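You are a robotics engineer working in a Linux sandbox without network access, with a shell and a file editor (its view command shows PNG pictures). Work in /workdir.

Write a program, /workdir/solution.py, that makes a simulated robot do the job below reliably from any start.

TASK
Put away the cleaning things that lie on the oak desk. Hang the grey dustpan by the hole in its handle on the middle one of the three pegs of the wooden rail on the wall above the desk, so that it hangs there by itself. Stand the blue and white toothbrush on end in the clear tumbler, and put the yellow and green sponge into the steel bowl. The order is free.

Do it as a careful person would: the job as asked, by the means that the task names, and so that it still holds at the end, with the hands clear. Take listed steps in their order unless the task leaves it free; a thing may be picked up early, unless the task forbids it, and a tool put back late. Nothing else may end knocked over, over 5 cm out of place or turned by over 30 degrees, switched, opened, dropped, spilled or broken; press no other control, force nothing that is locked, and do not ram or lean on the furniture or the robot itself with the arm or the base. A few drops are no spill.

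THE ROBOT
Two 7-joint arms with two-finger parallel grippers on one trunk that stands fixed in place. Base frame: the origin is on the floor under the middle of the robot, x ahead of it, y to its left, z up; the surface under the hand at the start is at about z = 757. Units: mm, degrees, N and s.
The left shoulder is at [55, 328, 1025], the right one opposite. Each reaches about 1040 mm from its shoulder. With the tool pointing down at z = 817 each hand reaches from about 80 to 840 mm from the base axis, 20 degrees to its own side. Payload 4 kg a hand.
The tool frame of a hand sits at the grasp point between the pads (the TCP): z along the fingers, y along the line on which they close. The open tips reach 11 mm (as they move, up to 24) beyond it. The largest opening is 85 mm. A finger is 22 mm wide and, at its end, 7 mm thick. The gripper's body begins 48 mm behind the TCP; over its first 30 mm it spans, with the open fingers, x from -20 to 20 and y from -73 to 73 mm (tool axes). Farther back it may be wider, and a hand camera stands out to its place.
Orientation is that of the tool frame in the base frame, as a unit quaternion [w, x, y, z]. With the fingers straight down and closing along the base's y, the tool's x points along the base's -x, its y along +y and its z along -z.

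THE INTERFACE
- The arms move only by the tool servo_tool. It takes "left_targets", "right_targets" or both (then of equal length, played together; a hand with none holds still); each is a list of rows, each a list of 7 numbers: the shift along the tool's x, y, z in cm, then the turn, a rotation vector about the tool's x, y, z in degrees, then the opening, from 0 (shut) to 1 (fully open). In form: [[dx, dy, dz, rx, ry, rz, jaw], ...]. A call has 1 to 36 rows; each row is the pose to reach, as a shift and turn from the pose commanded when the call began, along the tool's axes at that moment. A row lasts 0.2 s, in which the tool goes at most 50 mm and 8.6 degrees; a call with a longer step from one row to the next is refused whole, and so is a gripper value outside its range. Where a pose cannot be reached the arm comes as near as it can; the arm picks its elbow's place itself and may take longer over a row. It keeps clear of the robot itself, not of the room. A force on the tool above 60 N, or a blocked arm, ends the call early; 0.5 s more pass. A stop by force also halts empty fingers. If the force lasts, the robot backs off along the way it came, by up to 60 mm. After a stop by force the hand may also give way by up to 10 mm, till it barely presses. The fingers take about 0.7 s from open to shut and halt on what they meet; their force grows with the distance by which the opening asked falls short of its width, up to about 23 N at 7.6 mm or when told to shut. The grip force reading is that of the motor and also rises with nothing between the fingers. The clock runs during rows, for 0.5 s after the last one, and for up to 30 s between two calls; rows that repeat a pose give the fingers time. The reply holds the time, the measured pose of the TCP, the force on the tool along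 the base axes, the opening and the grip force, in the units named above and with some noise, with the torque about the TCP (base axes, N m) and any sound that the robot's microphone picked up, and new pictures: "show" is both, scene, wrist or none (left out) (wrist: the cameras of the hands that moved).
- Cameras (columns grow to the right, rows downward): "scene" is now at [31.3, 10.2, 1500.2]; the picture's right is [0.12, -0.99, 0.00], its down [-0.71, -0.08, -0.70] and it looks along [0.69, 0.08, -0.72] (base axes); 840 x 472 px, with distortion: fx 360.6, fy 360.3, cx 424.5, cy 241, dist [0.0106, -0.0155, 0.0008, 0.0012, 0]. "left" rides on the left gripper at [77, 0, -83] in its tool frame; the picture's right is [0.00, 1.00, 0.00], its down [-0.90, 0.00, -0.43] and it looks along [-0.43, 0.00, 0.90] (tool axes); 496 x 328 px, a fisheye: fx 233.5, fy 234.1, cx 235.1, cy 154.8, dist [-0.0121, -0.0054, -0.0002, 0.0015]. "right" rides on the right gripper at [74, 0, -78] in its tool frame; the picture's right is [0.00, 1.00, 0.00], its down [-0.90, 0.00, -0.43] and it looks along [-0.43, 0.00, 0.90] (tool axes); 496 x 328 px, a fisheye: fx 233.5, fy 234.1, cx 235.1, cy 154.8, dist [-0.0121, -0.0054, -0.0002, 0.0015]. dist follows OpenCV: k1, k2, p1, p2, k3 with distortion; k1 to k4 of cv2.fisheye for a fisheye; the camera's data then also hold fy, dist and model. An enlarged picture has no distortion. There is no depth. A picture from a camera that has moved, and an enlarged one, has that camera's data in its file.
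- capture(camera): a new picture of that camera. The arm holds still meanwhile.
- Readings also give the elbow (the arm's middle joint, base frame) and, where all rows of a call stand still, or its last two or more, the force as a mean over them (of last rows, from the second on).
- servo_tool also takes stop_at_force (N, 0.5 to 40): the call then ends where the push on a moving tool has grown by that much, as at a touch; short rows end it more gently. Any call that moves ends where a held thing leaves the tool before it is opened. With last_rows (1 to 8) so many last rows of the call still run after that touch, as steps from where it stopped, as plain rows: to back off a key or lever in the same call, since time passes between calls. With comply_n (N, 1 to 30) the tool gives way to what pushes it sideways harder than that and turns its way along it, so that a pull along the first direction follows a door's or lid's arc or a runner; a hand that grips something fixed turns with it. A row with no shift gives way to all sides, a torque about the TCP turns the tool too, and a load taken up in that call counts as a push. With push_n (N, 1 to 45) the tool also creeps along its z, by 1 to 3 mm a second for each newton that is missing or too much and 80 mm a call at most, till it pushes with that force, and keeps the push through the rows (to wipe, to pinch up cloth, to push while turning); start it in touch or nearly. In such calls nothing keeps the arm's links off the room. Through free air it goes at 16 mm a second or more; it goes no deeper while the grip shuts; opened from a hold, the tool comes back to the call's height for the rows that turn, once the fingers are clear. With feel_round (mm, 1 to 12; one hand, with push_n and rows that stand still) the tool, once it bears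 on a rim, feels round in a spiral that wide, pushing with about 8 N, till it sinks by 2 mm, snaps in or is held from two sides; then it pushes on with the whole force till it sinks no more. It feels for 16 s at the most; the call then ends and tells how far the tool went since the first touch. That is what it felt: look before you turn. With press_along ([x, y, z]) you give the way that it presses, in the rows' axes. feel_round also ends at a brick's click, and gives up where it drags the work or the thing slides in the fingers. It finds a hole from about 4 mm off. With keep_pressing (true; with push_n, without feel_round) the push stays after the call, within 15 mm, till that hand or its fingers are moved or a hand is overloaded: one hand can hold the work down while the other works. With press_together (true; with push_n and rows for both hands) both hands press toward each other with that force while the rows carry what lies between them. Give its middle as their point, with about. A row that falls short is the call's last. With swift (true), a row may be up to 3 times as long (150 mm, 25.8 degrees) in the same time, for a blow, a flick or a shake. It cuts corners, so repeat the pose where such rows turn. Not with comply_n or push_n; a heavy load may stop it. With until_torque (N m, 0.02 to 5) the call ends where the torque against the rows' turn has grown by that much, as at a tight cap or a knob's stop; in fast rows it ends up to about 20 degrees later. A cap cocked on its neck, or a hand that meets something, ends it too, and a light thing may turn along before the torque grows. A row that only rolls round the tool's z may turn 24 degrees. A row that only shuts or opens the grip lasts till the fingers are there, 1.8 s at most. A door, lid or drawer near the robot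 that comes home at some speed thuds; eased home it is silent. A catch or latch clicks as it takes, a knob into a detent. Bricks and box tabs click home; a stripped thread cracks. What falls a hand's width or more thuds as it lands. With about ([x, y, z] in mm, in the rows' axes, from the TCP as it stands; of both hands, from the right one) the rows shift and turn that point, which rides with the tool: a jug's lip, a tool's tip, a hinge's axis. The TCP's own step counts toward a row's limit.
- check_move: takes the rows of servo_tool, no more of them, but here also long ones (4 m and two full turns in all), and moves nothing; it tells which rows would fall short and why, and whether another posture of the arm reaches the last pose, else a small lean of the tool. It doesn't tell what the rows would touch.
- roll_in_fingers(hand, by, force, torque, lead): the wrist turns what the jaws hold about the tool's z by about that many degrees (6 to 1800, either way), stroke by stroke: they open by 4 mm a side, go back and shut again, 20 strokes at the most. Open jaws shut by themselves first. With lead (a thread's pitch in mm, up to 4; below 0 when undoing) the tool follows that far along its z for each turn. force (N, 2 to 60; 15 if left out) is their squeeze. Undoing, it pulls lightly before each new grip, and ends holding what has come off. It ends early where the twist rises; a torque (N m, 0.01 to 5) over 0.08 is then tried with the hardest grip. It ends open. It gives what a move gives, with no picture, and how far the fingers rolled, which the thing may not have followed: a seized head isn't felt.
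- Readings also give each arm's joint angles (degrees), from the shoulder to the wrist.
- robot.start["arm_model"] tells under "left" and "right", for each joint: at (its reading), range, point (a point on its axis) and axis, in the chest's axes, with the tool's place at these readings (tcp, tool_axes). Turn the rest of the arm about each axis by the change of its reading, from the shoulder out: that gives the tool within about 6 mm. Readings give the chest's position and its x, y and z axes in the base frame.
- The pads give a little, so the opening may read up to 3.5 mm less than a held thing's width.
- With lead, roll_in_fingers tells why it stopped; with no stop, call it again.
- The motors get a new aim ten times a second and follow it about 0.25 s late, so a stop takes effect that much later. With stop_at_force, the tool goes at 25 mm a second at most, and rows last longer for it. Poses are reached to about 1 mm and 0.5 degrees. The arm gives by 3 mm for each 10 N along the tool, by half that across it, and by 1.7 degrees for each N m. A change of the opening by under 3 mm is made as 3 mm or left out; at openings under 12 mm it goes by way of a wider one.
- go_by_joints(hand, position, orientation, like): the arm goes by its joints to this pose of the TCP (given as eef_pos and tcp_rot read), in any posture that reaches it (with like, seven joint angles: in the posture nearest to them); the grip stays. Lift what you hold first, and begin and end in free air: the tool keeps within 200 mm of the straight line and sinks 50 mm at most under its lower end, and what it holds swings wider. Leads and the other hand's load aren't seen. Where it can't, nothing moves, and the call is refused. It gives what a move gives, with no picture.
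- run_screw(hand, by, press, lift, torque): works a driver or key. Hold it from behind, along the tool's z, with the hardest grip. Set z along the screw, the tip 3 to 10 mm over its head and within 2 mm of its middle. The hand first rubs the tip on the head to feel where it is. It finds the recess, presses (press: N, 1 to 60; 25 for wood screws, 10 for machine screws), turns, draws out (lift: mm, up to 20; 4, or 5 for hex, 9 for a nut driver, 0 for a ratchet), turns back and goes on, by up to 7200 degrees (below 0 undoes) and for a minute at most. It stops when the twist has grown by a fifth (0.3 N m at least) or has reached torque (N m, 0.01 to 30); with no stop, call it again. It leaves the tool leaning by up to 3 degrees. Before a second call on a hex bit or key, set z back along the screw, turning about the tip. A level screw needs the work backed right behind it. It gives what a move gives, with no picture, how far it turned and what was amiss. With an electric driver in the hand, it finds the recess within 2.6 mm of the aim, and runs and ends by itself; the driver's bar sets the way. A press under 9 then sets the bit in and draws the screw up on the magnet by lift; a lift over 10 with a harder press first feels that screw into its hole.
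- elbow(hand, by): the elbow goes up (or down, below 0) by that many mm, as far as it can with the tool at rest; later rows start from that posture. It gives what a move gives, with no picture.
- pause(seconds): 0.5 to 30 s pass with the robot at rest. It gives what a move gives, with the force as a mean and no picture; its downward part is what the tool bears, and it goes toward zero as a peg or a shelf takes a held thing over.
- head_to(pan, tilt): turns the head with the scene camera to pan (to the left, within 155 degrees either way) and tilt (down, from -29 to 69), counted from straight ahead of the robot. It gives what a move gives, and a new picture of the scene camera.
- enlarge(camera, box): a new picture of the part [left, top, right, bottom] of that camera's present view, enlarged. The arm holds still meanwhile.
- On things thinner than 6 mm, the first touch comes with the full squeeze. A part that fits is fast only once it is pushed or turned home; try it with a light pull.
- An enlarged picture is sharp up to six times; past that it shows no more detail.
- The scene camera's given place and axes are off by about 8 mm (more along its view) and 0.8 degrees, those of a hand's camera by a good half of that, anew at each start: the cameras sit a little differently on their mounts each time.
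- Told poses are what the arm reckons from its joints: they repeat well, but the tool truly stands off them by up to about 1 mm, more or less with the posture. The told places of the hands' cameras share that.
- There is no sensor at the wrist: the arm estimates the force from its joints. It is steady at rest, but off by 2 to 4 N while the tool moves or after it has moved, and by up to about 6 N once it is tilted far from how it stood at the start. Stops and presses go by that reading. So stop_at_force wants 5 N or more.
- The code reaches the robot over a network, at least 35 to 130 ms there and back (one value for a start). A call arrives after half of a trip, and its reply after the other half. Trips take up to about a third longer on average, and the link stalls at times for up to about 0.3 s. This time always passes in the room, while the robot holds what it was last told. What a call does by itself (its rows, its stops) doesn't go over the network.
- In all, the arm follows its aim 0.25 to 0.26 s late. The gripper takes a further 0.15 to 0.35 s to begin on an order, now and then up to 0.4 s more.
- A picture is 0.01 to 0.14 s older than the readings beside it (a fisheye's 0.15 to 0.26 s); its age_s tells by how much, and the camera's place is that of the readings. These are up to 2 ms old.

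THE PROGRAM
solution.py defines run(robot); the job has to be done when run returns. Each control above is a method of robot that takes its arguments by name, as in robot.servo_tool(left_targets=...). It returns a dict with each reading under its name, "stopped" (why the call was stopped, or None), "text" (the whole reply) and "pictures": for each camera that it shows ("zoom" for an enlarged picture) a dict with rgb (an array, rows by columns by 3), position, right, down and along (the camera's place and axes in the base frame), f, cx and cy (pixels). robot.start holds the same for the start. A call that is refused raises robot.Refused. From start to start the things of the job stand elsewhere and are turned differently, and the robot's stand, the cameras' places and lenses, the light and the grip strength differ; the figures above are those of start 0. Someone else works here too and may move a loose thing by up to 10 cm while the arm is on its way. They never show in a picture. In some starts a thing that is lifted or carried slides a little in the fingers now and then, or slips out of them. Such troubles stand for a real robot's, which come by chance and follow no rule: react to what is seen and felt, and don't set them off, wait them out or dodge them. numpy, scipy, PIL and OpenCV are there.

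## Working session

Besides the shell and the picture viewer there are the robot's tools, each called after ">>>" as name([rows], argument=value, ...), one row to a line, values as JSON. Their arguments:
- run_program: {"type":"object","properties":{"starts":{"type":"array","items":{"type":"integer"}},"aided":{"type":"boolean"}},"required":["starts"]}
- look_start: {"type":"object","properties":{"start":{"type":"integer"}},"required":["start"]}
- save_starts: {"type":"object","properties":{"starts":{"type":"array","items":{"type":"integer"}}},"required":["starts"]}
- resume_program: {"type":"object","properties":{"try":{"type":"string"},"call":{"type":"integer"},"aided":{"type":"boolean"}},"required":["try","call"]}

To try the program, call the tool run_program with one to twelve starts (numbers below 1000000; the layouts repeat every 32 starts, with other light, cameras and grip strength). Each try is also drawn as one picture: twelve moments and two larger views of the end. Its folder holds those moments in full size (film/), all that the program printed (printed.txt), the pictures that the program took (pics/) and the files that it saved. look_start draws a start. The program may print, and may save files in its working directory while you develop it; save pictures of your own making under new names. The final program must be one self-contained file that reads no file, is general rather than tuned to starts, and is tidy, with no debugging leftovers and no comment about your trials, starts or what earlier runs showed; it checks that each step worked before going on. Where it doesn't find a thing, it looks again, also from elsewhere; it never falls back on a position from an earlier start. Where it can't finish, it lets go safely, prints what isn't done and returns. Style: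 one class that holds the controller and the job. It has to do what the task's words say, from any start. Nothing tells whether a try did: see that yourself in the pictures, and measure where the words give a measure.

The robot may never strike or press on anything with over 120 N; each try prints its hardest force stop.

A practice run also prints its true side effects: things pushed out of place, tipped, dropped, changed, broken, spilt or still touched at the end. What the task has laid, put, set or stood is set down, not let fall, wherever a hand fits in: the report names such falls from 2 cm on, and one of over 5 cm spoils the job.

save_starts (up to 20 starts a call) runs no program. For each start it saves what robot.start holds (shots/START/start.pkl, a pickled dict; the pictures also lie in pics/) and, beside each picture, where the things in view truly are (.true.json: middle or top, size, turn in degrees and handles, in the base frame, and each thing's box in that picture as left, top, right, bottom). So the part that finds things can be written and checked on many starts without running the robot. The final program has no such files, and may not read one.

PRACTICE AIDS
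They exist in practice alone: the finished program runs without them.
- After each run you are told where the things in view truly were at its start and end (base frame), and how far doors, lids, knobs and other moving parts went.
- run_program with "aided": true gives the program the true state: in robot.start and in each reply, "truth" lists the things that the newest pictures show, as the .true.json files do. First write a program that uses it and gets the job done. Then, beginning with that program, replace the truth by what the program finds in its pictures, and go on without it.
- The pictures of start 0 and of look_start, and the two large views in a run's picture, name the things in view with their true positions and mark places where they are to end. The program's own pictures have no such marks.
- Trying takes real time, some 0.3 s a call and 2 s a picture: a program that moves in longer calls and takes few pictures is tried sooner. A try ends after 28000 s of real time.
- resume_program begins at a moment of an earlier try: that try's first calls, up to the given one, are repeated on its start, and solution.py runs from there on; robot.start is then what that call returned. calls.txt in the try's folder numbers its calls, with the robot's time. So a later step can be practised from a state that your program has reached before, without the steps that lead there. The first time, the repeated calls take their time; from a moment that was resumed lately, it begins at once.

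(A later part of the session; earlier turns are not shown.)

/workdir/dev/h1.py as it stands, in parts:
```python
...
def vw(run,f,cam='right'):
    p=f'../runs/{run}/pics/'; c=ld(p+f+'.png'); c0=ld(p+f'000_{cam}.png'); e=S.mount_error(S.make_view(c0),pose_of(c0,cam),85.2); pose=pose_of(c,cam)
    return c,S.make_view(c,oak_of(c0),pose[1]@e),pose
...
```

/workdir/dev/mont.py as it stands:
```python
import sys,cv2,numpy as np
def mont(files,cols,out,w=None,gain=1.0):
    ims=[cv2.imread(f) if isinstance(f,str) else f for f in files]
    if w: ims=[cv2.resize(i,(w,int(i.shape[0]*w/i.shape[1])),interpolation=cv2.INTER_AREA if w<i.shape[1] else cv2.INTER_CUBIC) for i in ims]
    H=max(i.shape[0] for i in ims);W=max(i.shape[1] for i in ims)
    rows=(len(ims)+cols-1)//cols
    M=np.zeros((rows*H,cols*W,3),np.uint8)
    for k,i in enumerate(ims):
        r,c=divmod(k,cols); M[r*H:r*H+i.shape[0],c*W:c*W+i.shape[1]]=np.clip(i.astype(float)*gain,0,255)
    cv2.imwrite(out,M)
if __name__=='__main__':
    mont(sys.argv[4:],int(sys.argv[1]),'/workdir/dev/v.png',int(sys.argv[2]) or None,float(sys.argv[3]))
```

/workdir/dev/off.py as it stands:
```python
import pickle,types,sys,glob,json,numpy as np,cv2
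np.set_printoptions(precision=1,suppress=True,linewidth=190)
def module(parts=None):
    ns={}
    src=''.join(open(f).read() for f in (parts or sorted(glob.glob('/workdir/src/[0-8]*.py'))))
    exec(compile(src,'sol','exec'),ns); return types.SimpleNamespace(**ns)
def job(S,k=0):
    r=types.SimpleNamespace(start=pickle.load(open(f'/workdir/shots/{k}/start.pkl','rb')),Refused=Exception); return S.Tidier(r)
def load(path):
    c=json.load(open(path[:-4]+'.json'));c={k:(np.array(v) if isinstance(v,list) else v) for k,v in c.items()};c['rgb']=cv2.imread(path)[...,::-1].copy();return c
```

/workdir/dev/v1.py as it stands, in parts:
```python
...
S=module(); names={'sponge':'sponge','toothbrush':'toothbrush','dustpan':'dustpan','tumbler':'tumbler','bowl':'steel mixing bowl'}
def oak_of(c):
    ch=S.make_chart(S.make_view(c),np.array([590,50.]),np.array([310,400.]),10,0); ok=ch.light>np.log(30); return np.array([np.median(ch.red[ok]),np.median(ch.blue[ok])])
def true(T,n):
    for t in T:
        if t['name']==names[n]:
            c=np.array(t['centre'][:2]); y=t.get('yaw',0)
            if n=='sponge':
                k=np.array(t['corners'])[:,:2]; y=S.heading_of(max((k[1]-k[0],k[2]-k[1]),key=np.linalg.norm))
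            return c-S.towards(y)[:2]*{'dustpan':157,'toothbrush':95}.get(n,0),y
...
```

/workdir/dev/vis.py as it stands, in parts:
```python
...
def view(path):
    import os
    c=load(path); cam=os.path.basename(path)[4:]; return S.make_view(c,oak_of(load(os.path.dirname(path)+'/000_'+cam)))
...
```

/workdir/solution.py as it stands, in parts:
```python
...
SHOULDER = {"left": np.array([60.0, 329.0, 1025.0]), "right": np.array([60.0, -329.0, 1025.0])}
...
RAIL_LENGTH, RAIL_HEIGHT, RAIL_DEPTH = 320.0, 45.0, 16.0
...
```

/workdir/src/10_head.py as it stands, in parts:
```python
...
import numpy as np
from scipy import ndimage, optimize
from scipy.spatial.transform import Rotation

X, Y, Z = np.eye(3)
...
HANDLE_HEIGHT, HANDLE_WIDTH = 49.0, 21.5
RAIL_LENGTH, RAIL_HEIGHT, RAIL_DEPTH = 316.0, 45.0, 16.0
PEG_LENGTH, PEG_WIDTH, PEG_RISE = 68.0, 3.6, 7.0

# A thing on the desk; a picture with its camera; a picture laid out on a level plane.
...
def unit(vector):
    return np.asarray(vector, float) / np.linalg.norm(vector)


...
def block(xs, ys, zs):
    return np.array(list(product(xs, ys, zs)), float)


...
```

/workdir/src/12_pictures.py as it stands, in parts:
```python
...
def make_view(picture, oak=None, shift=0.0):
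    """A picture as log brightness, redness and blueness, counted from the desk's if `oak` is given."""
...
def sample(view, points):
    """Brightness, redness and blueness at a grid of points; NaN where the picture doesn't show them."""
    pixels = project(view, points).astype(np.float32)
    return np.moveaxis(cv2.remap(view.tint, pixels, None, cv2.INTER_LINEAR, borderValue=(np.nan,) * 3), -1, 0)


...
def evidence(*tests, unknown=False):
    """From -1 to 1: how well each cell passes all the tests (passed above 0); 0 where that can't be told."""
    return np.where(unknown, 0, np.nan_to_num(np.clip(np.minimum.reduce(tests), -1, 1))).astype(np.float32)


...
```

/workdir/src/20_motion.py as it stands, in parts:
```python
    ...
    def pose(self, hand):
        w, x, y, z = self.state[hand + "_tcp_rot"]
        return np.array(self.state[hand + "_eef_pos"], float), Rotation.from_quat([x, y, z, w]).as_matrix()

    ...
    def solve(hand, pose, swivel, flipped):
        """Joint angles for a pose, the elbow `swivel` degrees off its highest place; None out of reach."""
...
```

View /workdir/dev/v.png

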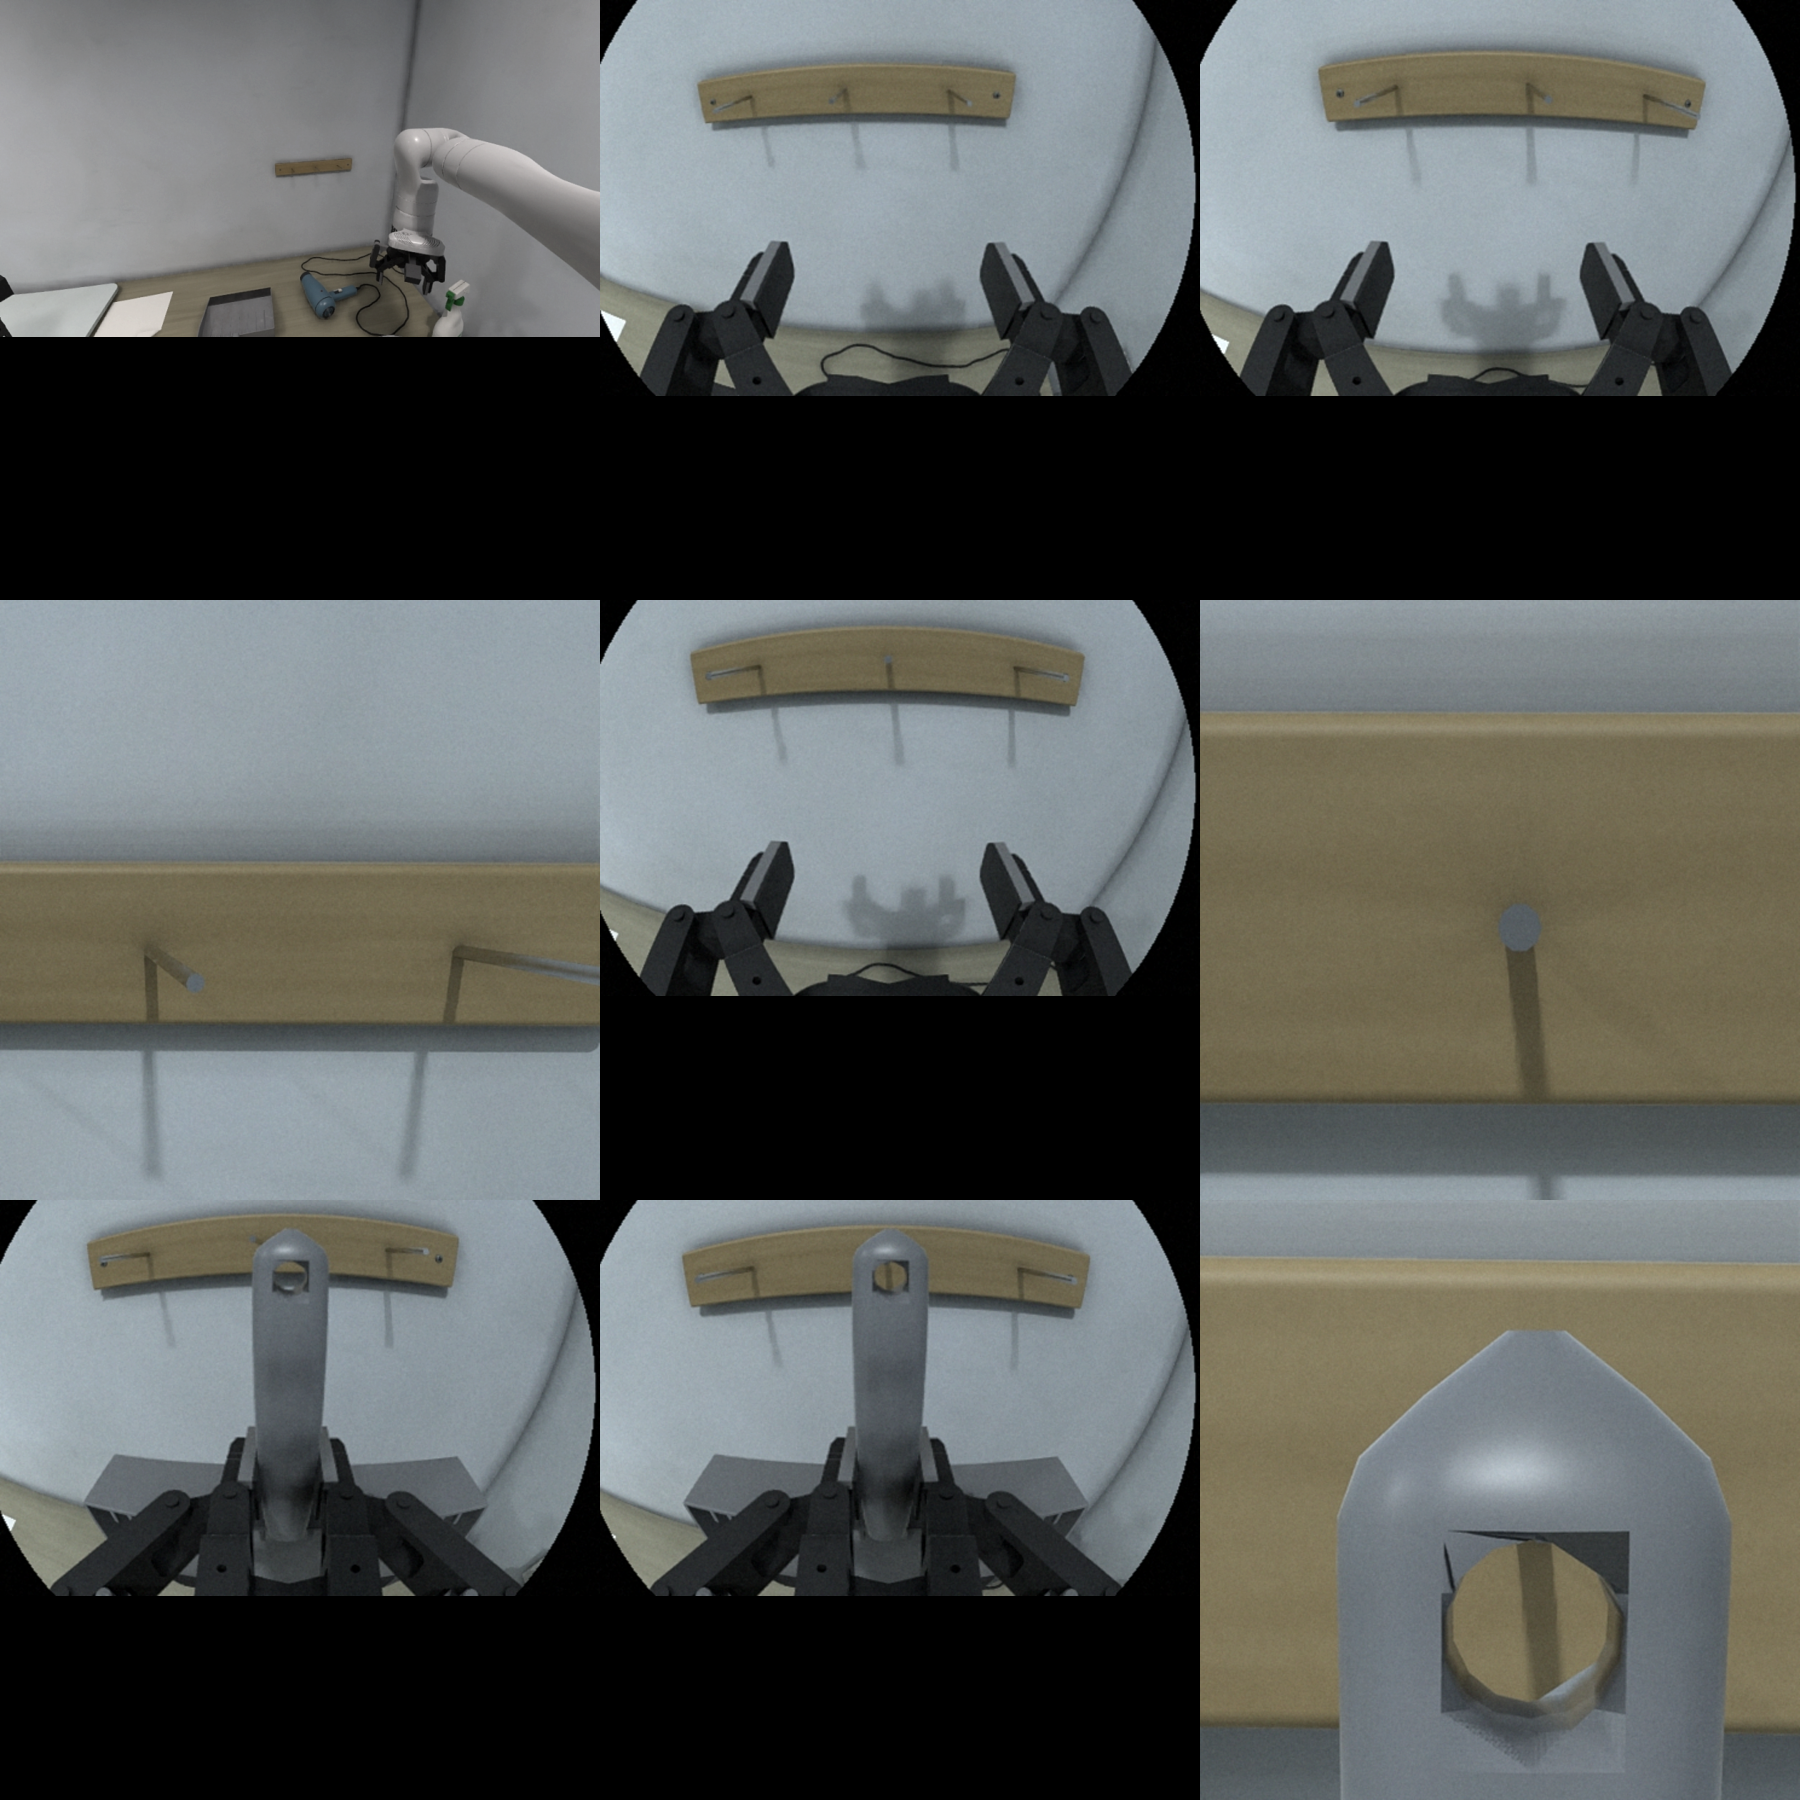

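```bash
cd /workdir && cut -c1-200 runs/008_start2/printed.txt; echo; cut -c1-200 runs/009_start2/printed.txt; echo; cut -c1-200 runs/009_start6/printed.txt | head -30; echo; cut -c1-200 runs/011_start6/printed.txt | tail -14
```

```text
 t 2.2 [ 399.8 -309.9 1130.1] q [  68.    5.   72.   89.   -5.   89. -146.] w 85.1 0.0 F [1.3, -0.7, 0.4] None
 t 5.4 [ 400.   469.8 1130. ] q [-68.  14. -60.  82.  13.  91.  99.] w 85.1 0.0 F [-1.4, -1.0, -1.1] None
(np.float64(141.76279913910594), array([[ -3.9,  21. ,   0. , 126.6,  -0. ,  32.4, 109.9],
       [ -3.9,  30.3,  -0. , 129.8,   0. ,  19.9, 109.9]]))
hover t 9.3 [378.2 350.8 843.2] q [ -4.  21.  -1. 127.   1.  32. 109.] w 85.1 0.0 F [-2.7, 0.0, 0.8] None
(np.float64(20.12453074670092), array([[ -3.9,  21. ,   0. , 126.6,  -0. ,  32.4, 109.9],
       [ -3.9,  30.3,  -0. , 129.8,   0. ,  19.9, 109.9]]))
hover t 12.1 [378.2 350.7 843.1] q [ -4.  21.  -1. 127.   1.  32. 109.] w 29.9 0.0 F [-2.6, 0.1, 0.8] None
True
touch t 16.8 [378.4 350.5 779.8] q [ -4.  31.  -1. 130.   2.  19. 108.] w 29.9 0.1 F [-1.2, -0.5, 2.2] stopped in row 5 (left hand): the force on the tool changed by as much as was asked; the commande
up t 18.1 [378.6 350.7 783.7] q [ -5.  30.  -1. 130.   2.  20. 108.] w 29.9 0.0 F [-1.8, -1.0, -0.8] None
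grip t 19.6 [378.5 350.8 783.6] q [ -6.  30.  -2. 130.   2.  20. 109.] w 10.8 44.9 F [-1.1, -1.1, -1.5] None
{'name': 'toothbrush', 'centre': [384.0, 370.0, 766.0], 'size': [190.0, 15.0, 17.0], 'yaw': -105.0, 'tilt': 2, 'foot_top_z': [757.0, 774.0], 'handles': [[394.0, 406.0, 761.0]]}
Traceback (most recent call last):
  File "solution.py", line 322, in run
    j.glide(h,raised(g,200)); say(h,'lift'); cap(h); print(T('toothbrush'))
    ~~~~~~~^^^^^^^^^^^^^^^^^
  File "solution.py", line 134, in glide
    raise RuntimeError(stopped)
RuntimeError: stopped in row 10 (left hand): the held thing left the tool; the commanded pose is now the measured one

touch t 17.8 [378.6 350.6 780.4] q [ -4.  31.  -1. 130.   1.  20. 109.] w 22.1 0.1 F [-1.7, 0.9, 2.6] stopped in row 5 (left hand): the force on the tool changed 
grip t 20.4 [378.9 350.6 782.3] q [ -4.  30.  -1. 130.   1.  20. 108.] w 10.8 44.8 F [-0.8, 1.3, -0.3] 
    [[384.0, 370.0, 765.0], -105.0, 1, [757.0, 774.0]]
    [[384.0, 369.0, 795.0], -105.0, 2, [787.0, 804.0]]
lift t 26.1 [378.9 351.3 983.2] q [ -7.   6.  -3. 112.   0.  62. 110.] w 10.8 44.9 F [-2.7, -1.0, -2.2] 
    [[384.0, 370.0, 966.0], -106.0, 1, [958.0, 975.0]]
!! stopped (left hand): the held thing left the tool; the commanded pose is now the measured one
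 t 30.5 [601.1 316.2 959.7] q [-23.  21. -27. 115.  27.  11.  64.] w 0.0 33.1 F [-2.0, 1.0, 1.4] stopped (left hand): the held thing left the tool; the comma
    [[688.0, 385.0, 768.0], -27.0, 153, [747.0, 788.0]]
touch t 42.3 [707.6 378.4 779.4] q [-5. 61. -2. 55.  2. 64. 30.] w 22.1 0.7 F [-3.2, 0.8, 7.4] 
grip t 44.9 [708.  377.7 779.8] q [-5. 61. -2. 55.  2. 64. 30.] w 10.3 44.9 F [-1.8, 0.3, 5.1] 
    [[689.0, 389.0, 762.0], -25.0, 174, [748.0, 775.0]]
    [[688.0, 390.0, 792.0], -25.0, 174, [778.0, 806.0]]
!! stopped in row 12 (left hand): the held thing left the tool; the commanded pose is now the measured one
 t 49.9 [706.5 377.3 960.5] q [-5. 52. -2. 40.  1. 88. 30.] w 0.0 33.5 F [-0.1, -0.1, -3.4] stopped in row 12 (left hand): the held thing left the tool;
    [[774.0, 375.0, 766.0], -20.0, 6, [756.0, 775.0]]
Traceback (most recent call last):
  File "solution.py", line 321, in run
    j.travel(h,hov,pl[1][0]); v=cap(h)
                   ~~^^^
TypeError: 'NoneType' object is not subscriptable

touch t 23.8 [463.1 434.4 781.2] q [-16.  37.  -2. 112.   2.  31.  62.] w 21.7 0.0 F [-2.8, 1.0, 1.3] stopped in row 5 (left hand): the force on the tool changed 
grip t 26.1 [463.2 434.6 782. ] q [-16.  37.  -2. 112.   2.  32.  62.] w 10.6 34.0 F [-2.2, 2.2, 0.1] 
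    [[450.0, 450.0, 765.0], -49.0, 0, [757.0, 774.0]]
    [[450.0, 451.0, 797.0], -49.0, 0, [789.0, 806.0]]
lift t 31.3 [462.7 433.9 982.7] q [-17.  18.  -3.  97.   1.  65.  62.] w 10.6 33.1 F [-0.8, 0.0, 1.0] 
    [[449.0, 450.0, 966.0], -49.0, 0, [957.0, 975.0]]
over t 37.5 [501.7 -60.8 987.2] q [ 11.  41.  -1. 105. -90.  68. 145.] w 10.6 33.6 F [-1.6, 0.2, 2.6] 
    [[501.0, -71.0, 963.0], -91.0, 73, [870.0, 1056.0]]
True
bottom t 42.8 [499.8 -50.7 885.2] q [ 10.  54.  -2. 106. -93.  69. 159.] w 10.6 33.9 F [-0.6, 0.3, 1.7] stopped in row 6 (left hand): the force on the tool changed 
    [[500.0, -61.0, 861.0], -88.0, 72, [768.0, 954.0]]
    [[502.0, -71.0, 847.0], -85.0, 52, [767.0, 927.0]]
    [[502.0, -71.0, 847.0], -85.0, 52, [767.0, 927.0]]
False
down t 63.7 [452.3 152.  781.1] q [  51.   57.    1.   65.   -1.   58. -122.] w 85.1 0.1 F [-1.3, 1.4, 0.5] 
grip t 65.1 [452.7 152.2 781.8] q [  51.   57.    1.   64.   -1.   58. -122.] w 56.2 4.5 F [-1.2, 0.7, 2.1] 
grip t 66.0 [452.7 152.3 782.2] q [  51.   57.    1.   64.   -1.   59. -122.] w 51.7 5.8 F [-1.2, 0.7, 2.9] 
grip t 67.7 [452.7 152.5 782.9] q [  51.   57.    1.   64.   -1.   59. -122.] w 47.5 6.8 F [-1.2, 0.7, 3.0] 
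lift t 70.5 [451.9 151.8 998.7] q [  51.   47.    2.   44.   -2.   89. -122.] w 47.1 5.7 F [-1.9, 0.3, -3.7] 
    [[452.0, 152.0, 986.0], None, None, None]
bowl t 75.4 [ 400.1 -230.1  921.4] q [ 23.  15.   8. 114.  -3.  51. -86.] w 47.1 6.0 F [-1.7, -0.8, -0.8] 
True
down t 81.9 [ 400.8 -229.5  787.1] q [ 21.  32.   6. 123.  -7.  25. -82.] w 47.1 7.1 F [-1.5, -0.9, 1.1] stopped in row 8 (right hand): the force on the tool changed
    [[401.0, -229.0, 777.0], None, None, None]
    [[401.0, -230.0, 777.0], None, None, None]

hover t 66.7 [520.2 179.6 865.1] q [ 57.  65.  36.  35. 148. -86. -37.] el [275.1, -14.1, 1199.8] w 85.1 0.0 F [-1.0, 1.6, -0.7] 
hover t 67.9 [519.6 180.4 865.2] q [ 57.  64.  36.  36. 148. -85. -37.] el [271.2, -13.1, 1205.0] w 85.1 0.0 F [-1.5, 0.7, -1.6] 
grip t 73.7 [519.7 180.3 804.6] q [ 58.  68.  36.  40. 147. -78. -35.] el [273.0, -2.2, 1180.1] w 21.7 34.1 F [-3.2, 0.2, -1.5] 
    [[602.0, 180.0, 789.0], 0.0, 0, [757.0, 821.0], [[483.0, 180.0, 806.0]]]
roll30 t 76.7 [520.  179.2 863.9] q [ 47.  50.  19.  74. 128. -51.  -6.] el [282.9, -97.0, 1295.0] w 21.7 33.4 F [-1.4, 0.3, -3.7] 
    [[602.0, 187.0, 850.0], 0.0, 30, [759.0, 940.0], [[483.0, 179.0, 866.0]]]
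roll65 t 80.1 [520.5 180.  889. ] q [ 21.  54.  -9.  92.  88. -49.  52.] el [377.8, -213.0, 1275.3] w 21.7 33.8 F [-0.5, -0.9, -3.0] 
    [[602.0, 195.0, 882.0], 0.0, 65, [757.0, 1007.0], [[483.0, 179.0, 890.0]]]
hang t 85.7 [ 538.9  181.  1087.4] q [ 16.  36. -17.  95.  81. -44. -48.] el [297.9, -267.9, 1366.2] w 21.7 34.1 F [-1.8, -0.4, -2.7] 
    [[540.0, 183.0, 1001.0], -98.0, 80, [826.0, 1176.0], [[540.0, 187.0, 1121.0]]]
front t 91.3 [ 857.5 -170.1 1146.3] q [ 41.  41.  39.  88. -14. -22. -12.] el [276.1, -153.1, 1339.1] w 21.7 33.7 F [-2.7, 0.3, -3.2] 
    [[870.0, -170.0, 1061.0], 178.0, 87, [888.0, 1234.0], [[859.0, -170.0, 1180.0]]]
near t 95.5 [ 913.8 -150.  1149.7] q [ 38.  48.  40.  73. -18. -14. -12.] el [313.9, -140.9, 1302.0] w 21.7 33.6 F [-2.3, 1.2, -3.0] 
    [[927.0, -150.0, 1064.0], 177.0, 87, [891.0, 1237.0], [[915.0, -150.0, 1183.0]]]
```

```bash
cd /workdir/dev && cat a3.py && cat > l1.py <<'E'
from v1 import *
for k in range(32):
    T=json.load(open(f'../shots/{k}/pics/000_scene.true.json')); T=T if isinstance(T,list) else T['things']
    d={n:true(T,n) for n in names}
    R=S.SHOULDER['right'][:2];L=S.SHOULDER['left'][:2]
    print(k,*['%s(%d,%d,%d)'%(n[:3],*d[n][0],d[n][1]) for n in d],'spR %d bowlL %d'%(np.linalg.norm(d['sponge'][0]-R),np.linalg.norm(d['bowl'][0]-L)))
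j=job(S,0); print(j.limits)
E
python3 l1.py
```

```text
from off import *
from scipy.spatial.transform import Rotation
S=module(); j=job(S); X,Y,Z=np.eye(3)
def jac(h,q):
    (p,R),_,_=j.forward(h,q); J=[]
    for d in np.eye(7)*0.01:
        (p2,R2),_,_=j.forward(h,q+d); J.append(np.r_[p2-p,300*Rotation.from_matrix(R2@R.T).as_rotvec()]/0.01)
    return np.array(J).T
def follow(h,q,poses,W=np.ones(7)):
    q=np.array(q,float); out=[]
    for P,Q in poses:
        for it in range(30):
            (p,R),_,_=j.forward(h,q); e=np.r_[P-p,300*Rotation.from_matrix(Q@R.T).as_rotvec()]; J=jac(h,q)
            d=W*(J.T@np.linalg.solve(J*W@J.T+1e-2*np.eye(6),e)); m=np.abs(d).max(); q=q+d*min(1,3/max(m,1e-9))
            if m<0.05: break
        out.append(q.copy())
    return np.array(out)
def roll(g,hd,fs):
    b=S.towards(hd); R0=S.aim(-Z,-b)
    return [(S.above_desk(g,122*np.sin(np.radians(f))+48*np.cos(np.radians(f))+min(3,f/3)),S.turn(b,f)@R0) for f in fs]
if __name__=='__main__':
    t=follow('right',[39,69,-32,39,-149,-77,-60],roll((521,179),0,range(5,66,5))); print(t[[5,12]])
    print('real [15,59,-50,72,-152,-42,-56] [-8,80,-74,91,-145,-13,-41]')
    t=follow('right',[20,62,-33,56,-149,-69,-49],roll((602,18),0,range(5,66,5))); print(t[[5,12]]); print('real [-6,61,-57,75,-153,-48,-41]')
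    from a2 import seq
    for g in ((521,179),(602,18),(450,200),(440,50)):
      for sw in (-15,-28,-40):
        P=seq(g,0); q=j.solve('right',P[1],sw,True); t=follow('right',q,P[1:]); print(g,sw); print(np.c_[t,[j.forward('right',q)[1] for q in t]][[0,4,6,7,8,9]].round())
0 spo(369,46,89) too(440,181,118) dus(485,200,0) tum(489,-1,-45) bow(350,-230,-90) spR 485 bowlL 629
1 spo(420,70,90) too(436,315,56) dus(535,150,0) tum(510,-97,10) bow(400,-280,-90) spR 537 bowlL 697
2 spo(392,125,-171) too(410,461,-106) dus(485,200,0) tum(397,-41,-75) bow(350,-230,-90) spR 562 bowlL 629
3 spo(417,114,110) too(259,311,-1) dus(535,200,0) tum(566,7,-126) bow(450,-220,-91) spR 568 bowlL 673
4 spo(371,152,-100) too(362,365,26) dus(485,200,0) tum(391,-20,-136) bow(350,-230,-90) spR 572 bowlL 629
5 spo(401,66,-111) too(330,501,-89) dus(485,150,0) tum(395,-88,4) bow(350,-280,-90) spR 521 bowlL 674
6 spo(452,152,107) too(387,521,-49) dus(535,200,0) tum(501,-46,94) bow(400,-230,-90) spR 620 bowlL 654
7 spo(372,70,155) too(379,258,59) dus(485,100,0) tum(455,-151,171) bow(350,-330,-90) spR 506 bowlL 719
8 spo(363,166,-117) too(442,278,-91) dus(485,200,0) tum(508,-5,176) bow(350,-230,-90) spR 580 bowlL 629
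9 spo(439,144,126) too(389,221,64) dus(535,200,0) tum(586,17,10) bow(400,-230,-90) spR 606 bowlL 654
10 spo(415,55,174) too(590,372,161) dus(535,150,0) tum(546,-28,88) bow(390,-284,2) spR 522 bowlL 696
11 spo(420,120,90) too(573,413,146) dus(535,200,0) tum(480,-26,5) bow(416,-211,-1) spR 575 bowlL 646
12 spo(439,172,-139) too(486,441,123) dus(535,250,0) tum(546,47,32) bow(400,-180,-90) spR 628 bowlL 612
13 spo(394,124,153) too(340,514,-10) dus(485,200,0) tum(393,-36,164) bow(313,-223,-179) spR 562 bowlL 607
14 spo(395,114,-130) too(367,395,-84) dus(485,200,0) tum(393,-34,-75) bow(350,-230,-90) spR 555 bowlL 629
15 spo(447,109,-132) too(402,348,36) dus(535,200,0) tum(511,-23,170) bow(400,-230,-90) spR 584 bowlL 654
16 spo(370,120,90) too(424,105,85) dus(485,200,0) tum(528,6,-174) bow(309,-238,179) spR 545 bowlL 619
17 spo(443,59,-176) too(513,385,64) dus(535,200,0) tum(573,-8,-153) bow(420,-232,177) spR 545 bowlL 666
18 spo(384,125,100) too(343,454,-57) dus(485,200,0) tum(410,-42,19) bow(350,-230,-90) spR 557 bowlL 629
19 spo(389,73,-132) too(425,245,100) dus(485,150,0) tum(553,-60,-98) bow(379,-267,5) spR 519 bowlL 676
20 spo(404,88,-99) too(547,492,-130) dus(485,200,0) tum(523,13,-4) bow(350,-230,-90) spR 540 bowlL 629
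21 spo(410,204,-95) too(332,505,18) dus(485,250,0) tum(478,36,178) bow(350,-180,-90) spR 637 bowlL 585
22 spo(444,-61,-150) too(391,211,86) dus(535,150,0) tum(568,-68,-163) bow(400,-280,-90) spR 468 bowlL 697
23 spo(418,146,88) too(403,420,-13) dus(485,200,0) tum(501,-3,36) bow(350,-230,-90) spR 594 bowlL 629
24 spo(418,15,95) too(409,403,-73) dus(535,150,0) tum(537,-60,-52) bow(431,-284,-92) spR 496 bowlL 716
25 spo(370,120,90) too(359,368,-66) dus(485,200,0) tum(411,-13,-135) bow(350,-230,-90) spR 545 bowlL 629
26 spo(438,64,-169) too(501,148,111) dus(535,150,0) tum(445,-49,121) bow(400,-280,-90) spR 545 bowlL 697
27 spo(465,151,95) too(419,287,63) dus(535,150,0) tum(461,-12,-171) bow(400,-280,-90) spR 628 bowlL 697
28 spo(400,197,119) too(366,390,49) dus(485,200,0) tum(491,-12,170) bow(381,-225,-3) spR 626 bowlL 640
29 spo(542,64,-96) too(421,435,-103) dus(485,250,0) tum(436,22,169) bow(314,-170,-176) spR 621 bowlL 559
30 spo(376,83,159) too(354,227,75) dus(485,150,0) tum(534,-28,-179) bow(372,-275,92) spR 519 bowlL 679
31 spo(418,20,91) too(493,355,112) dus(535,150,0) tum(531,-55,-155) bow(400,-280,-90) spR 499 bowlL 697
[[-175.  175.]
 [-126.  126.]
 [-175.  175.]
 [   2.  145.]
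 [-175.  175.]
 [-117.  117.]
 [-175.  175.]]
```

```bash
cd /workdir && cat > src/13_wall.py <<'E'

def pane(middle, across, up, reach, scale):
    """A grid of points round `middle` on the plane that two directions span."""
    us, vs = np.meshgrid(*(np.arange(-half, half, scale) for half in reach))
    return middle + us[..., None] * across + vs[..., None] * up


def woodiness(view, points):
    """Above 0 where a view shows the rail's wood, below 0 for the wall, the pegs and the dustpan."""
    _, red, blue = sample(view, points)
    return evidence((red - blue - 0.05) / 0.1)


def find_rail(view, middle, reach, scale):
    """(quality, middle of the rail's face); its distance follows from its length."""
    points = pane(middle, Y, Z, reach, scale)
    fits = [(0.0, middle)]
    for contour in cv2.findContours(np.uint8(woodiness(view, points) > 0), cv2.RETR_EXTERNAL, cv2.CHAIN_APPROX_NONE)[0]:
        (column, row), sides, _ = cv2.minAreaRect(contour)
        length, height = scale * max(sides), scale * min(sides)
        if 0.5 < length / RAIL_LENGTH < 2 and height > 0:
            misfit = abs(height / length * RAIL_LENGTH / RAIL_HEIGHT - 1.1)
            seen = points[0, 0] + scale * (column * Y + row * Z)
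            fits.append((cv2.contourArea(contour) / np.prod(sides) - misfit,
                         view.eye + (seen - view.eye) * RAIL_LENGTH / length))
    return max(fits, key=lambda fit: fit[0])


def find_spot(view, middle, reach, width, wooden):
    """(quality, direction from the camera) of a round spot: wood within grey, or grey within wood."""
    line, scale = unit(middle - view.eye), 0.2
    across = unit(np.cross(line, Z))
    points = pane(middle, across, np.cross(across, line), (reach, reach), scale)
    half = round((width / 2 + 2) / scale)
    radii = scale * np.hypot(*np.mgrid[-half:half + 1, -half:half + 1])
    spot, ring = radii < width / 2, (radii >= width / 2) & (radii < width / 2 + 2)
    signs = woodiness(view, points) * (1 if wooden else -1)
    scores = cv2.filter2D(signs, -1, spot / spot.sum() - ring / ring.sum(), borderType=cv2.BORDER_REPLICATE) / 2
    peaks, _ = ndimage.label(scores > scores.max() - 0.05)
    return scores.max(), unit(points[peaks == peaks.flat[scores.argmax()]].mean(axis=0) - view.eye)


def crossing(eyes, lines):
    """The point nearest to all the lines of sight, and how far it is from the farthest."""
    squares = np.array([np.eye(3) - np.outer(line, line) for line in lines])
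    point = np.linalg.solve(squares.sum(axis=0), np.einsum("nij,nj->i", squares, eyes))
    return point, np.linalg.norm(np.einsum("nij,nj->ni", squares, point - eyes), axis=1).max()

E
cd dev && cat > r1.py <<'E'
from h1 import *
for k in range(32):
    c=load(f'../shots/{k}/pics/000_scene.png'); T=json.load(open(f'../shots/{k}/pics/000_scene.true.json')); T=T if isinstance(T,list) else T['things']
    top=[np.array(t['top']) for t in T if t['name']=='middle peg']
    v=S.make_view(c,oak_of(c)); q,m=S.find_rail(v,np.array([1000,0,1250.]),(900,350),1.5)
    L=S.sample(v,S.pane(m,S.Y,S.Z,(140,15),2)); W=S.sample(v,S.pane(m-[0,0,90],S.Y,S.Z,(140,15),2))
    print(k,'%.2f'%q,m-top[0] if top else None,'wood %.2f wall %.2f'%(np.nanmedian(L[1]-L[2]),np.nanmedian(W[1]-W[2])))
for run,top,hs,zs,ps in (('011_start7',[932,-250,1226],['008','010','013'],['011','014'],['047_zoom','050_zoom','046_right']),('011_start6',[982,-150,1226],['028','030','033'],['031','034'],['066_zoom','069_zoom','065_right'])):
    top=np.array(top,float)
    for f in hs:
        c,v,p=vw(run,f+'_right'); q,m=S.find_rail(v,top+[50,10,10],(260,90),0.7); print(f,'%.2f'%q,m-top)
    E=[];Ls=[]
    for f in zs:
        c,v,p=vw(run,f+'_zoom'); q,l=S.find_spot(v,top+[-34,0,0],14,3.6,False); E.append(v.eye);Ls.append(l)
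        d=np.linalg.norm(top+[-34,0,0]-v.eye); L=S.sample(v,S.pane(v.eye+l*d,S.Y,S.Z,(1,1),.2));W=S.sample(v,S.pane(v.eye+l*d,S.Y,S.Z,(8,8),.2)); print(f,'%.2f'%q,'tip %.2f wood %.2f'%(np.median(L[1]-L[2]),np.median(W[1]-W[2])))
    t,e=S.crossing(np.array(E),Ls); print('tip',t-top,e)
    for f in ps:
        c,v,p=vw(run,f); q,l=S.find_spot(v,p[0]+76*p[1][:,0],16,9,True); lt=p[1].T@l; et=p[1].T@(v.eye-p[0]); h=v.eye+l*78
        L=S.sample(v,S.pane(h,S.Y,S.Z,(2,2),.2));W=S.sample(v,S.pane(h-[0,0,12],S.Y,S.Z,(5,5),.2))
        print(f,'%.2f'%q,et-lt*et[2]/lt[2],'in %.2f handle %.2f'%(np.median(L[1]-L[2]),np.median(W[1]-W[2])))
E
python3 r1.py
```

```text
0 0.92 [-28.6  -5.6  26.2] wood 0.25 wall -0.21
1 0.84 [-19.4  11.8  21.3] wood 0.25 wall -0.21
2 0.93 [-10.6  26.4  -1.9] wood 0.25 wall -0.21
3 0.57 [-27.4   4.1  15.8] wood 0.25 wall -0.21
4 0.94 [-26.7   0.5   7.6] wood 0.26 wall -0.21
5 0.93 [-17.3  11.6  10.6] wood 0.25 wall -0.21
6 0.83 [-28.1   7.7  14.2] wood 0.25 wall -0.21
7 0.92 [-18.7   2.9   9.3] wood 0.25 wall -0.22
8 0.93 [-21.   12.9  17.4] wood 0.25 wall -0.21
9 0.88 [-28.2   7.2  29.1] wood 0.26 wall -0.20
10 0.92 [-31.4   6.1  11.4] wood 0.24 wall -0.22
11 0.93 [-27.8  -1.2  19.1] wood 0.26 wall -0.21
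12 0.00 None wood nan wall -0.20
13 0.92 [-9.6  2.6  7.6] wood 0.26 wall -0.22
14 0.93 [-21.1   4.    1. ] wood 0.25 wall -0.21
15 0.93 [-14.5  13.8   6.7] wood 0.25 wall -0.21
16 0.94 [-13.8  22.9 -11.1] wood 0.25 wall -0.21
17 0.92 [-18.8  13.8  -0.1] wood 0.24 wall -0.22
18 0.94 [-1.7 21.7  0.5] wood 0.27 wall -0.21
19 0.93 [-17.   10.8   0.1] wood 0.25 wall -0.21
20 0.92 [-10.6   6.3   7.3] wood 0.25 wall -0.21
21 0.93 [-25.  -10.7   6. ] wood 0.26 wall -0.21
22 0.92 [-31.4  13.1  10. ] wood 0.24 wall -0.21
23 0.93 [-10.1  15.9  16.7] wood 0.25 wall -0.21
24 0.92 [-28.3  17.8   2. ] wood 0.26 wall -0.22
25 0.93 [-9.6  4.1  7.9] wood 0.26 wall -0.21
26 0.92 [-28.1  16.   19.4] wood 0.25 wall -0.22
27 0.92 [-23.1  14.   11.9] wood 0.25 wall -0.21
28 0.91 [-28.4 -12.6  14.3] wood 0.25 wall -0.21
29 0.93 [-21.3   6.2  14.3] wood 0.25 wall -0.21
30 0.93 [-17.6  17.5 -14.9] wood 0.25 wall -0.21
31 0.93 [-23.2  14.6   0.2] wood 0.25 wall -0.20
008 0.93 [22.2 -2.9 -1.4]
010 0.90 [24.1  1.6 -3.1]
013 0.91 [25.4 -0.8 -4.8]
011 0.87 tip -0.21 wood 0.25
014 0.92 tip -0.19 wood 0.26
tip [-32.8   0.1   1.1] 0.1269912174042842
047_zoom 0.81 [75.5  1.   0. ] in 0.24 handle nan
050_zoom 0.83 [75.4  1.2  0. ] in 0.25 handle nan
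046_right 0.81 [75.8  0.9  0. ] in 0.25 handle -0.21
028 0.93 [22.6 -5.4 -0.2]
030 0.90 [25.2 -0.5 -1.2]
033 0.92 [25.7 -3.4 -4.9]
031 0.89 tip -0.19 wood 0.26
034 0.92 tip -0.19 wood 0.27
tip [-33.1  -2.4   2.1] 0.39547037185770223
066_zoom 0.46 [74.9 15.4  0. ] in nan handle nan
069_zoom 0.46 [74.5 15.4  0. ] in nan handle nan
065_right 0.48 [72.4  0.2  0. ] in 0.23 handle -0.19/workdir/dev/r1.py:7: RuntimeWarning: All-NaN slice encountered
  print(k,'%.2f'%q,m-top[0] if top else None,'wood %.2f wall %.2f'%(np.nanmedian(L[1]-L[2]),np.nanmedian(W[1]-W[2])))
```

```bash
cd /workdir && p=runs/011_start6/pics; python3 dev/mont.py 3 560 1.3 $p/066_zoom.png $p/069_zoom.png $p/065_right.png
```

```text
(no output)
```

View /workdir/dev/v.png

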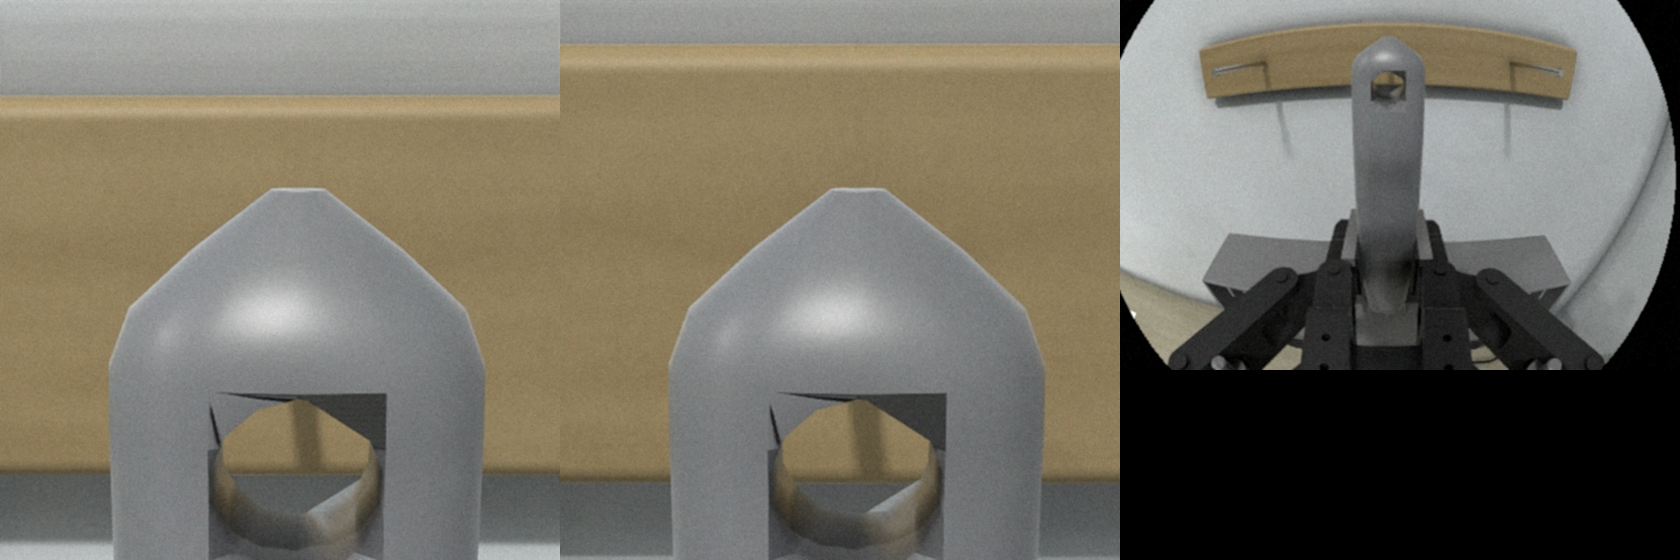

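```bash
cd /workdir && python3 - <<'E'
import re
p='src/10_head.py'; s=open(p).read()
s=s.replace('RAIL_LENGTH, RAIL_HEIGHT, RAIL_DEPTH = 316.0, 45.0, 16.0','RAIL_LENGTH, RAIL_HEIGHT, RAIL_DEPTH = 330.0, 46.0, 16.0')
s=s.replace('from scipy import ndimage, optimize\n','from scipy import ndimage\nfrom scipy.spatial import KDTree\n')
s=s.replace('PEG_LENGTH, PEG_WIDTH, PEG_RISE = 68.0, 3.6, 7.0\n','''HANDLE_END = ((-6, 10.8), (3.3, 10.5), (6.6, 9.7), (9.6, 6.8), (13.6, 1.6), (13.6, 0))  # past the hole, half width
PEG_LENGTH, PEG_WIDTH, PEG_RISE = 68.0, 3.6, 7.0
''')
open(p,'w').write(s)
E
cat > src/13_wall.py <<'E'

def pane(middle, across, up, reach, scale):
    """A grid of points round `middle` on the plane that two directions span."""
    us, vs = np.meshgrid(*(np.arange(-half, half, scale) for half in reach))
    return middle + us[..., None] * across + vs[..., None] * up


def warmth(view, points):
    """About 1 where a view shows the rail's wood, 0 for the desk and -1 for anything grey."""
    _, red, blue = sample(view, points)
    return np.clip((red - blue - 0.02) / 0.22, -1, 1)


def find_rail(view, middle, reach, scale):
    """(quality, middle of the rail's face); its distance follows from its length."""
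    points = pane(middle, Y, Z, reach, scale)
    fits = [(0.0, middle)]
    for contour in cv2.findContours(np.uint8(warmth(view, points) > 0), cv2.RETR_EXTERNAL, cv2.CHAIN_APPROX_NONE)[0]:
        (column, row), sides, _ = cv2.minAreaRect(contour)
        length, height = scale * max(sides), scale * min(sides)
        if 0.5 < length / RAIL_LENGTH < 2 and height > 0:
            misfit = abs(height / length * RAIL_LENGTH / RAIL_HEIGHT - 1.1)
            seen = points[0, 0] + scale * (column * Y + row * Z)
            fits.append((cv2.contourArea(contour) / np.prod(sides) - misfit,
                         view.eye + (seen - view.eye) * RAIL_LENGTH / length))
    return max(fits, key=lambda fit: fit[0])


def find_peg_tip(view, middle):
    """(quality, direction from the camera) of a peg's tip: a grey disc with wood all round."""
    scale = 0.2
    points = pane(middle, Y, Z, (16, 16), scale)
    radii = scale * np.hypot(*np.mgrid[-20:21, -20:21])
    disc, ring = radii < PEG_WIDTH / 2, (radii >= PEG_WIDTH / 2) & (radii < PEG_WIDTH)
    scores = cv2.filter2D(np.nan_to_num(warmth(view, points)), -1, ring / ring.sum() - disc / disc.sum()) / 2
    peaks, _ = ndimage.label(scores > scores.max() - 0.1)
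    return scores.max(), unit(points[peaks == peaks.flat[scores.argmax()]].mean(axis=0) - view.eye)


def crossing(eyes, lines):
    """The point nearest to all the lines of sight, and how far it is from the farthest."""
    squares = np.array([np.eye(3) - np.outer(line, line) for line in lines])
    point = np.linalg.solve(squares.sum(axis=0), np.einsum("nij,nj->i", squares, eyes))
    return point, np.linalg.norm(np.einsum("nij,nj->ni", squares, point - eyes), axis=1).max()


def find_hole(view, pose, hole):
    """(quality, the dustpan's hole in the axes of a pose), from the outline of the handle's end near `hole`."""
    corners = np.c_[HANDLE_END, np.zeros(len(HANDLE_END))]
    edges = [(point, np.cross(Z, unit(b - a))) for a, b in zip(corners, corners[1:])
             for point in np.linspace(a, b, int(np.linalg.norm(b - a) / 1.5) + 2)[1:-1]]
    points, outward = np.moveaxis(np.vstack([edges, np.multiply(edges, (1, -1, 1))]), 1, 0)
    for step, reach, side in ((1.0, (18, 7, 7), 1.2), (0.3, (5, 4, 5), 0.5), (0.1, (4, 3, 5), 0.3)):
        trials = hole + step * block(*[range(-n, n + 1) for n in reach]) * (1, 1, 3)
        outside, inside = (warmth(view, pose[0] + (points + way * outward + trials[:, None]) @ pose[1].T)
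                           for way in (side, -side))
        scores = np.nan_to_num(outside - inside).mean(axis=1) / 2
        hole = trials[scores > scores.max() - 0.01].mean(axis=0)
        if side > 1:
            quality = scores.max()
    return quality, hole

E
cd dev && cat > r2.py <<'E'
from h1 import *
np.set_printoptions(precision=2)
for run,top,hs,zs,ps in (('011_start7',[932,-250,1226],['008','010','013'],['011','014'],['031_right','041_right','044_right','046_right','049_right','047_zoom','050_zoom','013_right']),('011_start6',[982,-150,1226],['028','030','033'],['031','034'],['050_right','060_right','063_right','065_right','068_right','066_zoom','069_zoom','033_right'])):
    top=np.array(top,float)
    for f in hs:
        c,v,p=vw(run,f+'_right'); q,m=S.find_rail(v,top+[50,10,10],(260,90),0.7); print(f,'%.2f'%q,m-top)
    E=[];Ls=[]
    for f in zs:
        c,v,p=vw(run,f+'_zoom'); q,l=S.find_peg_tip(v,top+[-34,0,0]); E.append(v.eye);Ls.append(l); print(f,q,c['rgb'].shape)
    t,e=S.crossing(np.array(E),Ls); print('tip',t-top,e)
    for f in ps:
        c,v,p=vw(run,f); t0=time.time(); q,h=S.find_hole(v,p,np.array([76,0,0.])); print(f,'%.2f'%q,h,'%.2fs'%(time.time()-t0))
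E
python3 r2.py
```

```text
008 0.96 [32.85 -1.71 -3.57]
010 0.93 [32.39 -0.03 -4.64]
013 0.94 [33.51 -0.92 -5.72]
011 0.7821365 (496, 496, 3)
014 0.8912145 (496, 496, 3)
tip [-33.16   0.1    1.2 ] 0.12521415854565093
031_right 0.42 [76.14  0.92  0.45] 0.09s
041_right 0.70 [76.14  0.89 -0.59] 0.09s
044_right 0.54 [76.33  0.9   0.78] 0.08s
046_right 0.90 [76.09  0.91 -0.23] 0.08s
049_right 0.97 [76.07  0.92 -0.57] 0.08s
047_zoom 0.93 [75.89  1.18 -0.07] 0.08s
050_zoom 0.99 [75.84  1.12 -0.27] 0.08s
013_right 0.18 [ 60.18   0.93 -11.86] 0.08s
028 0.97 [33.38 -4.17 -2.21]
030 0.94 [33.59 -2.11 -2.89]
033 0.94 [33.77 -3.47 -5.57]
031 0.7571812 (496, 496, 3)
034 0.889412 (496, 496, 3)
tip [-33.49  -2.45   2.08] 0.39043272616874475
050_right 0.16 [ 67.5    3.82 -19.39] 0.08s
060_right 0.57 [72.65 -0.06 -8.  ] 0.08s
063_right 0.43 [73.51  0.09  0.97] 0.08s
065_right 0.77 [72.68 -0.   -6.82] 0.08s
068_right 0.80 [72.81 -0.05 -6.18] 0.08s
066_zoom 0.80 [72.5   0.23 -5.9 ] 0.09s
069_zoom 0.85 [72.47  0.25 -6.08] 0.09s
033_right 0.18 [ 60.01   2.   -12.96] 0.08s
```

```bash
cd /workdir && python3 dev/mont.py 2 800 1.5 runs/011_start6/pics/050_right.png runs/011_start7/pics/031_right.png; cd dev; python3 - <<'E'
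from h1 import *
np.set_printoptions(precision=2)
for run,f in (('011_start6','050_right'),('011_start7','031_right')):
    c,v,p=vw(run,f); P=p[0]+np.array([[[78,y,0.] for y in range(-18,19,2)]])@p[1].T; L=S.sample(v,P); print(L[1]-L[2]); print(L[0])
E
```

```text
[[-0.31 -0.32 -0.29 -0.32 -0.19 -0.18 -0.2  -0.21 -0.17 -0.31 -0.33 -0.2  -0.18 -0.18 -0.16 -0.27 -0.26 -0.01  0.01]]
[[-0.96 -0.92 -0.95 -0.98 -0.25 -0.11 -0.06 -0.99 -2.52 -2.64 -2.46 -0.97 -0.14 -0.17 -0.28 -0.95 -0.92 -0.09 -0.03]]
[[-0.01 -0.02  0.   -0.01 -0.03 -0.2  -0.21 -0.2  -0.02 -0.01 -0.01 -0.02 -0.19 -0.2  -0.2  -0.02  0.    0.    0.01]]
[[-0.53 -0.45 -0.38 -0.36 -0.31 -0.26 -0.14 -0.15 -0.06 -0.04 -0.01 -0.02 -0.27 -0.06 -0.14  0.03  0.06  0.07  0.06]]
```

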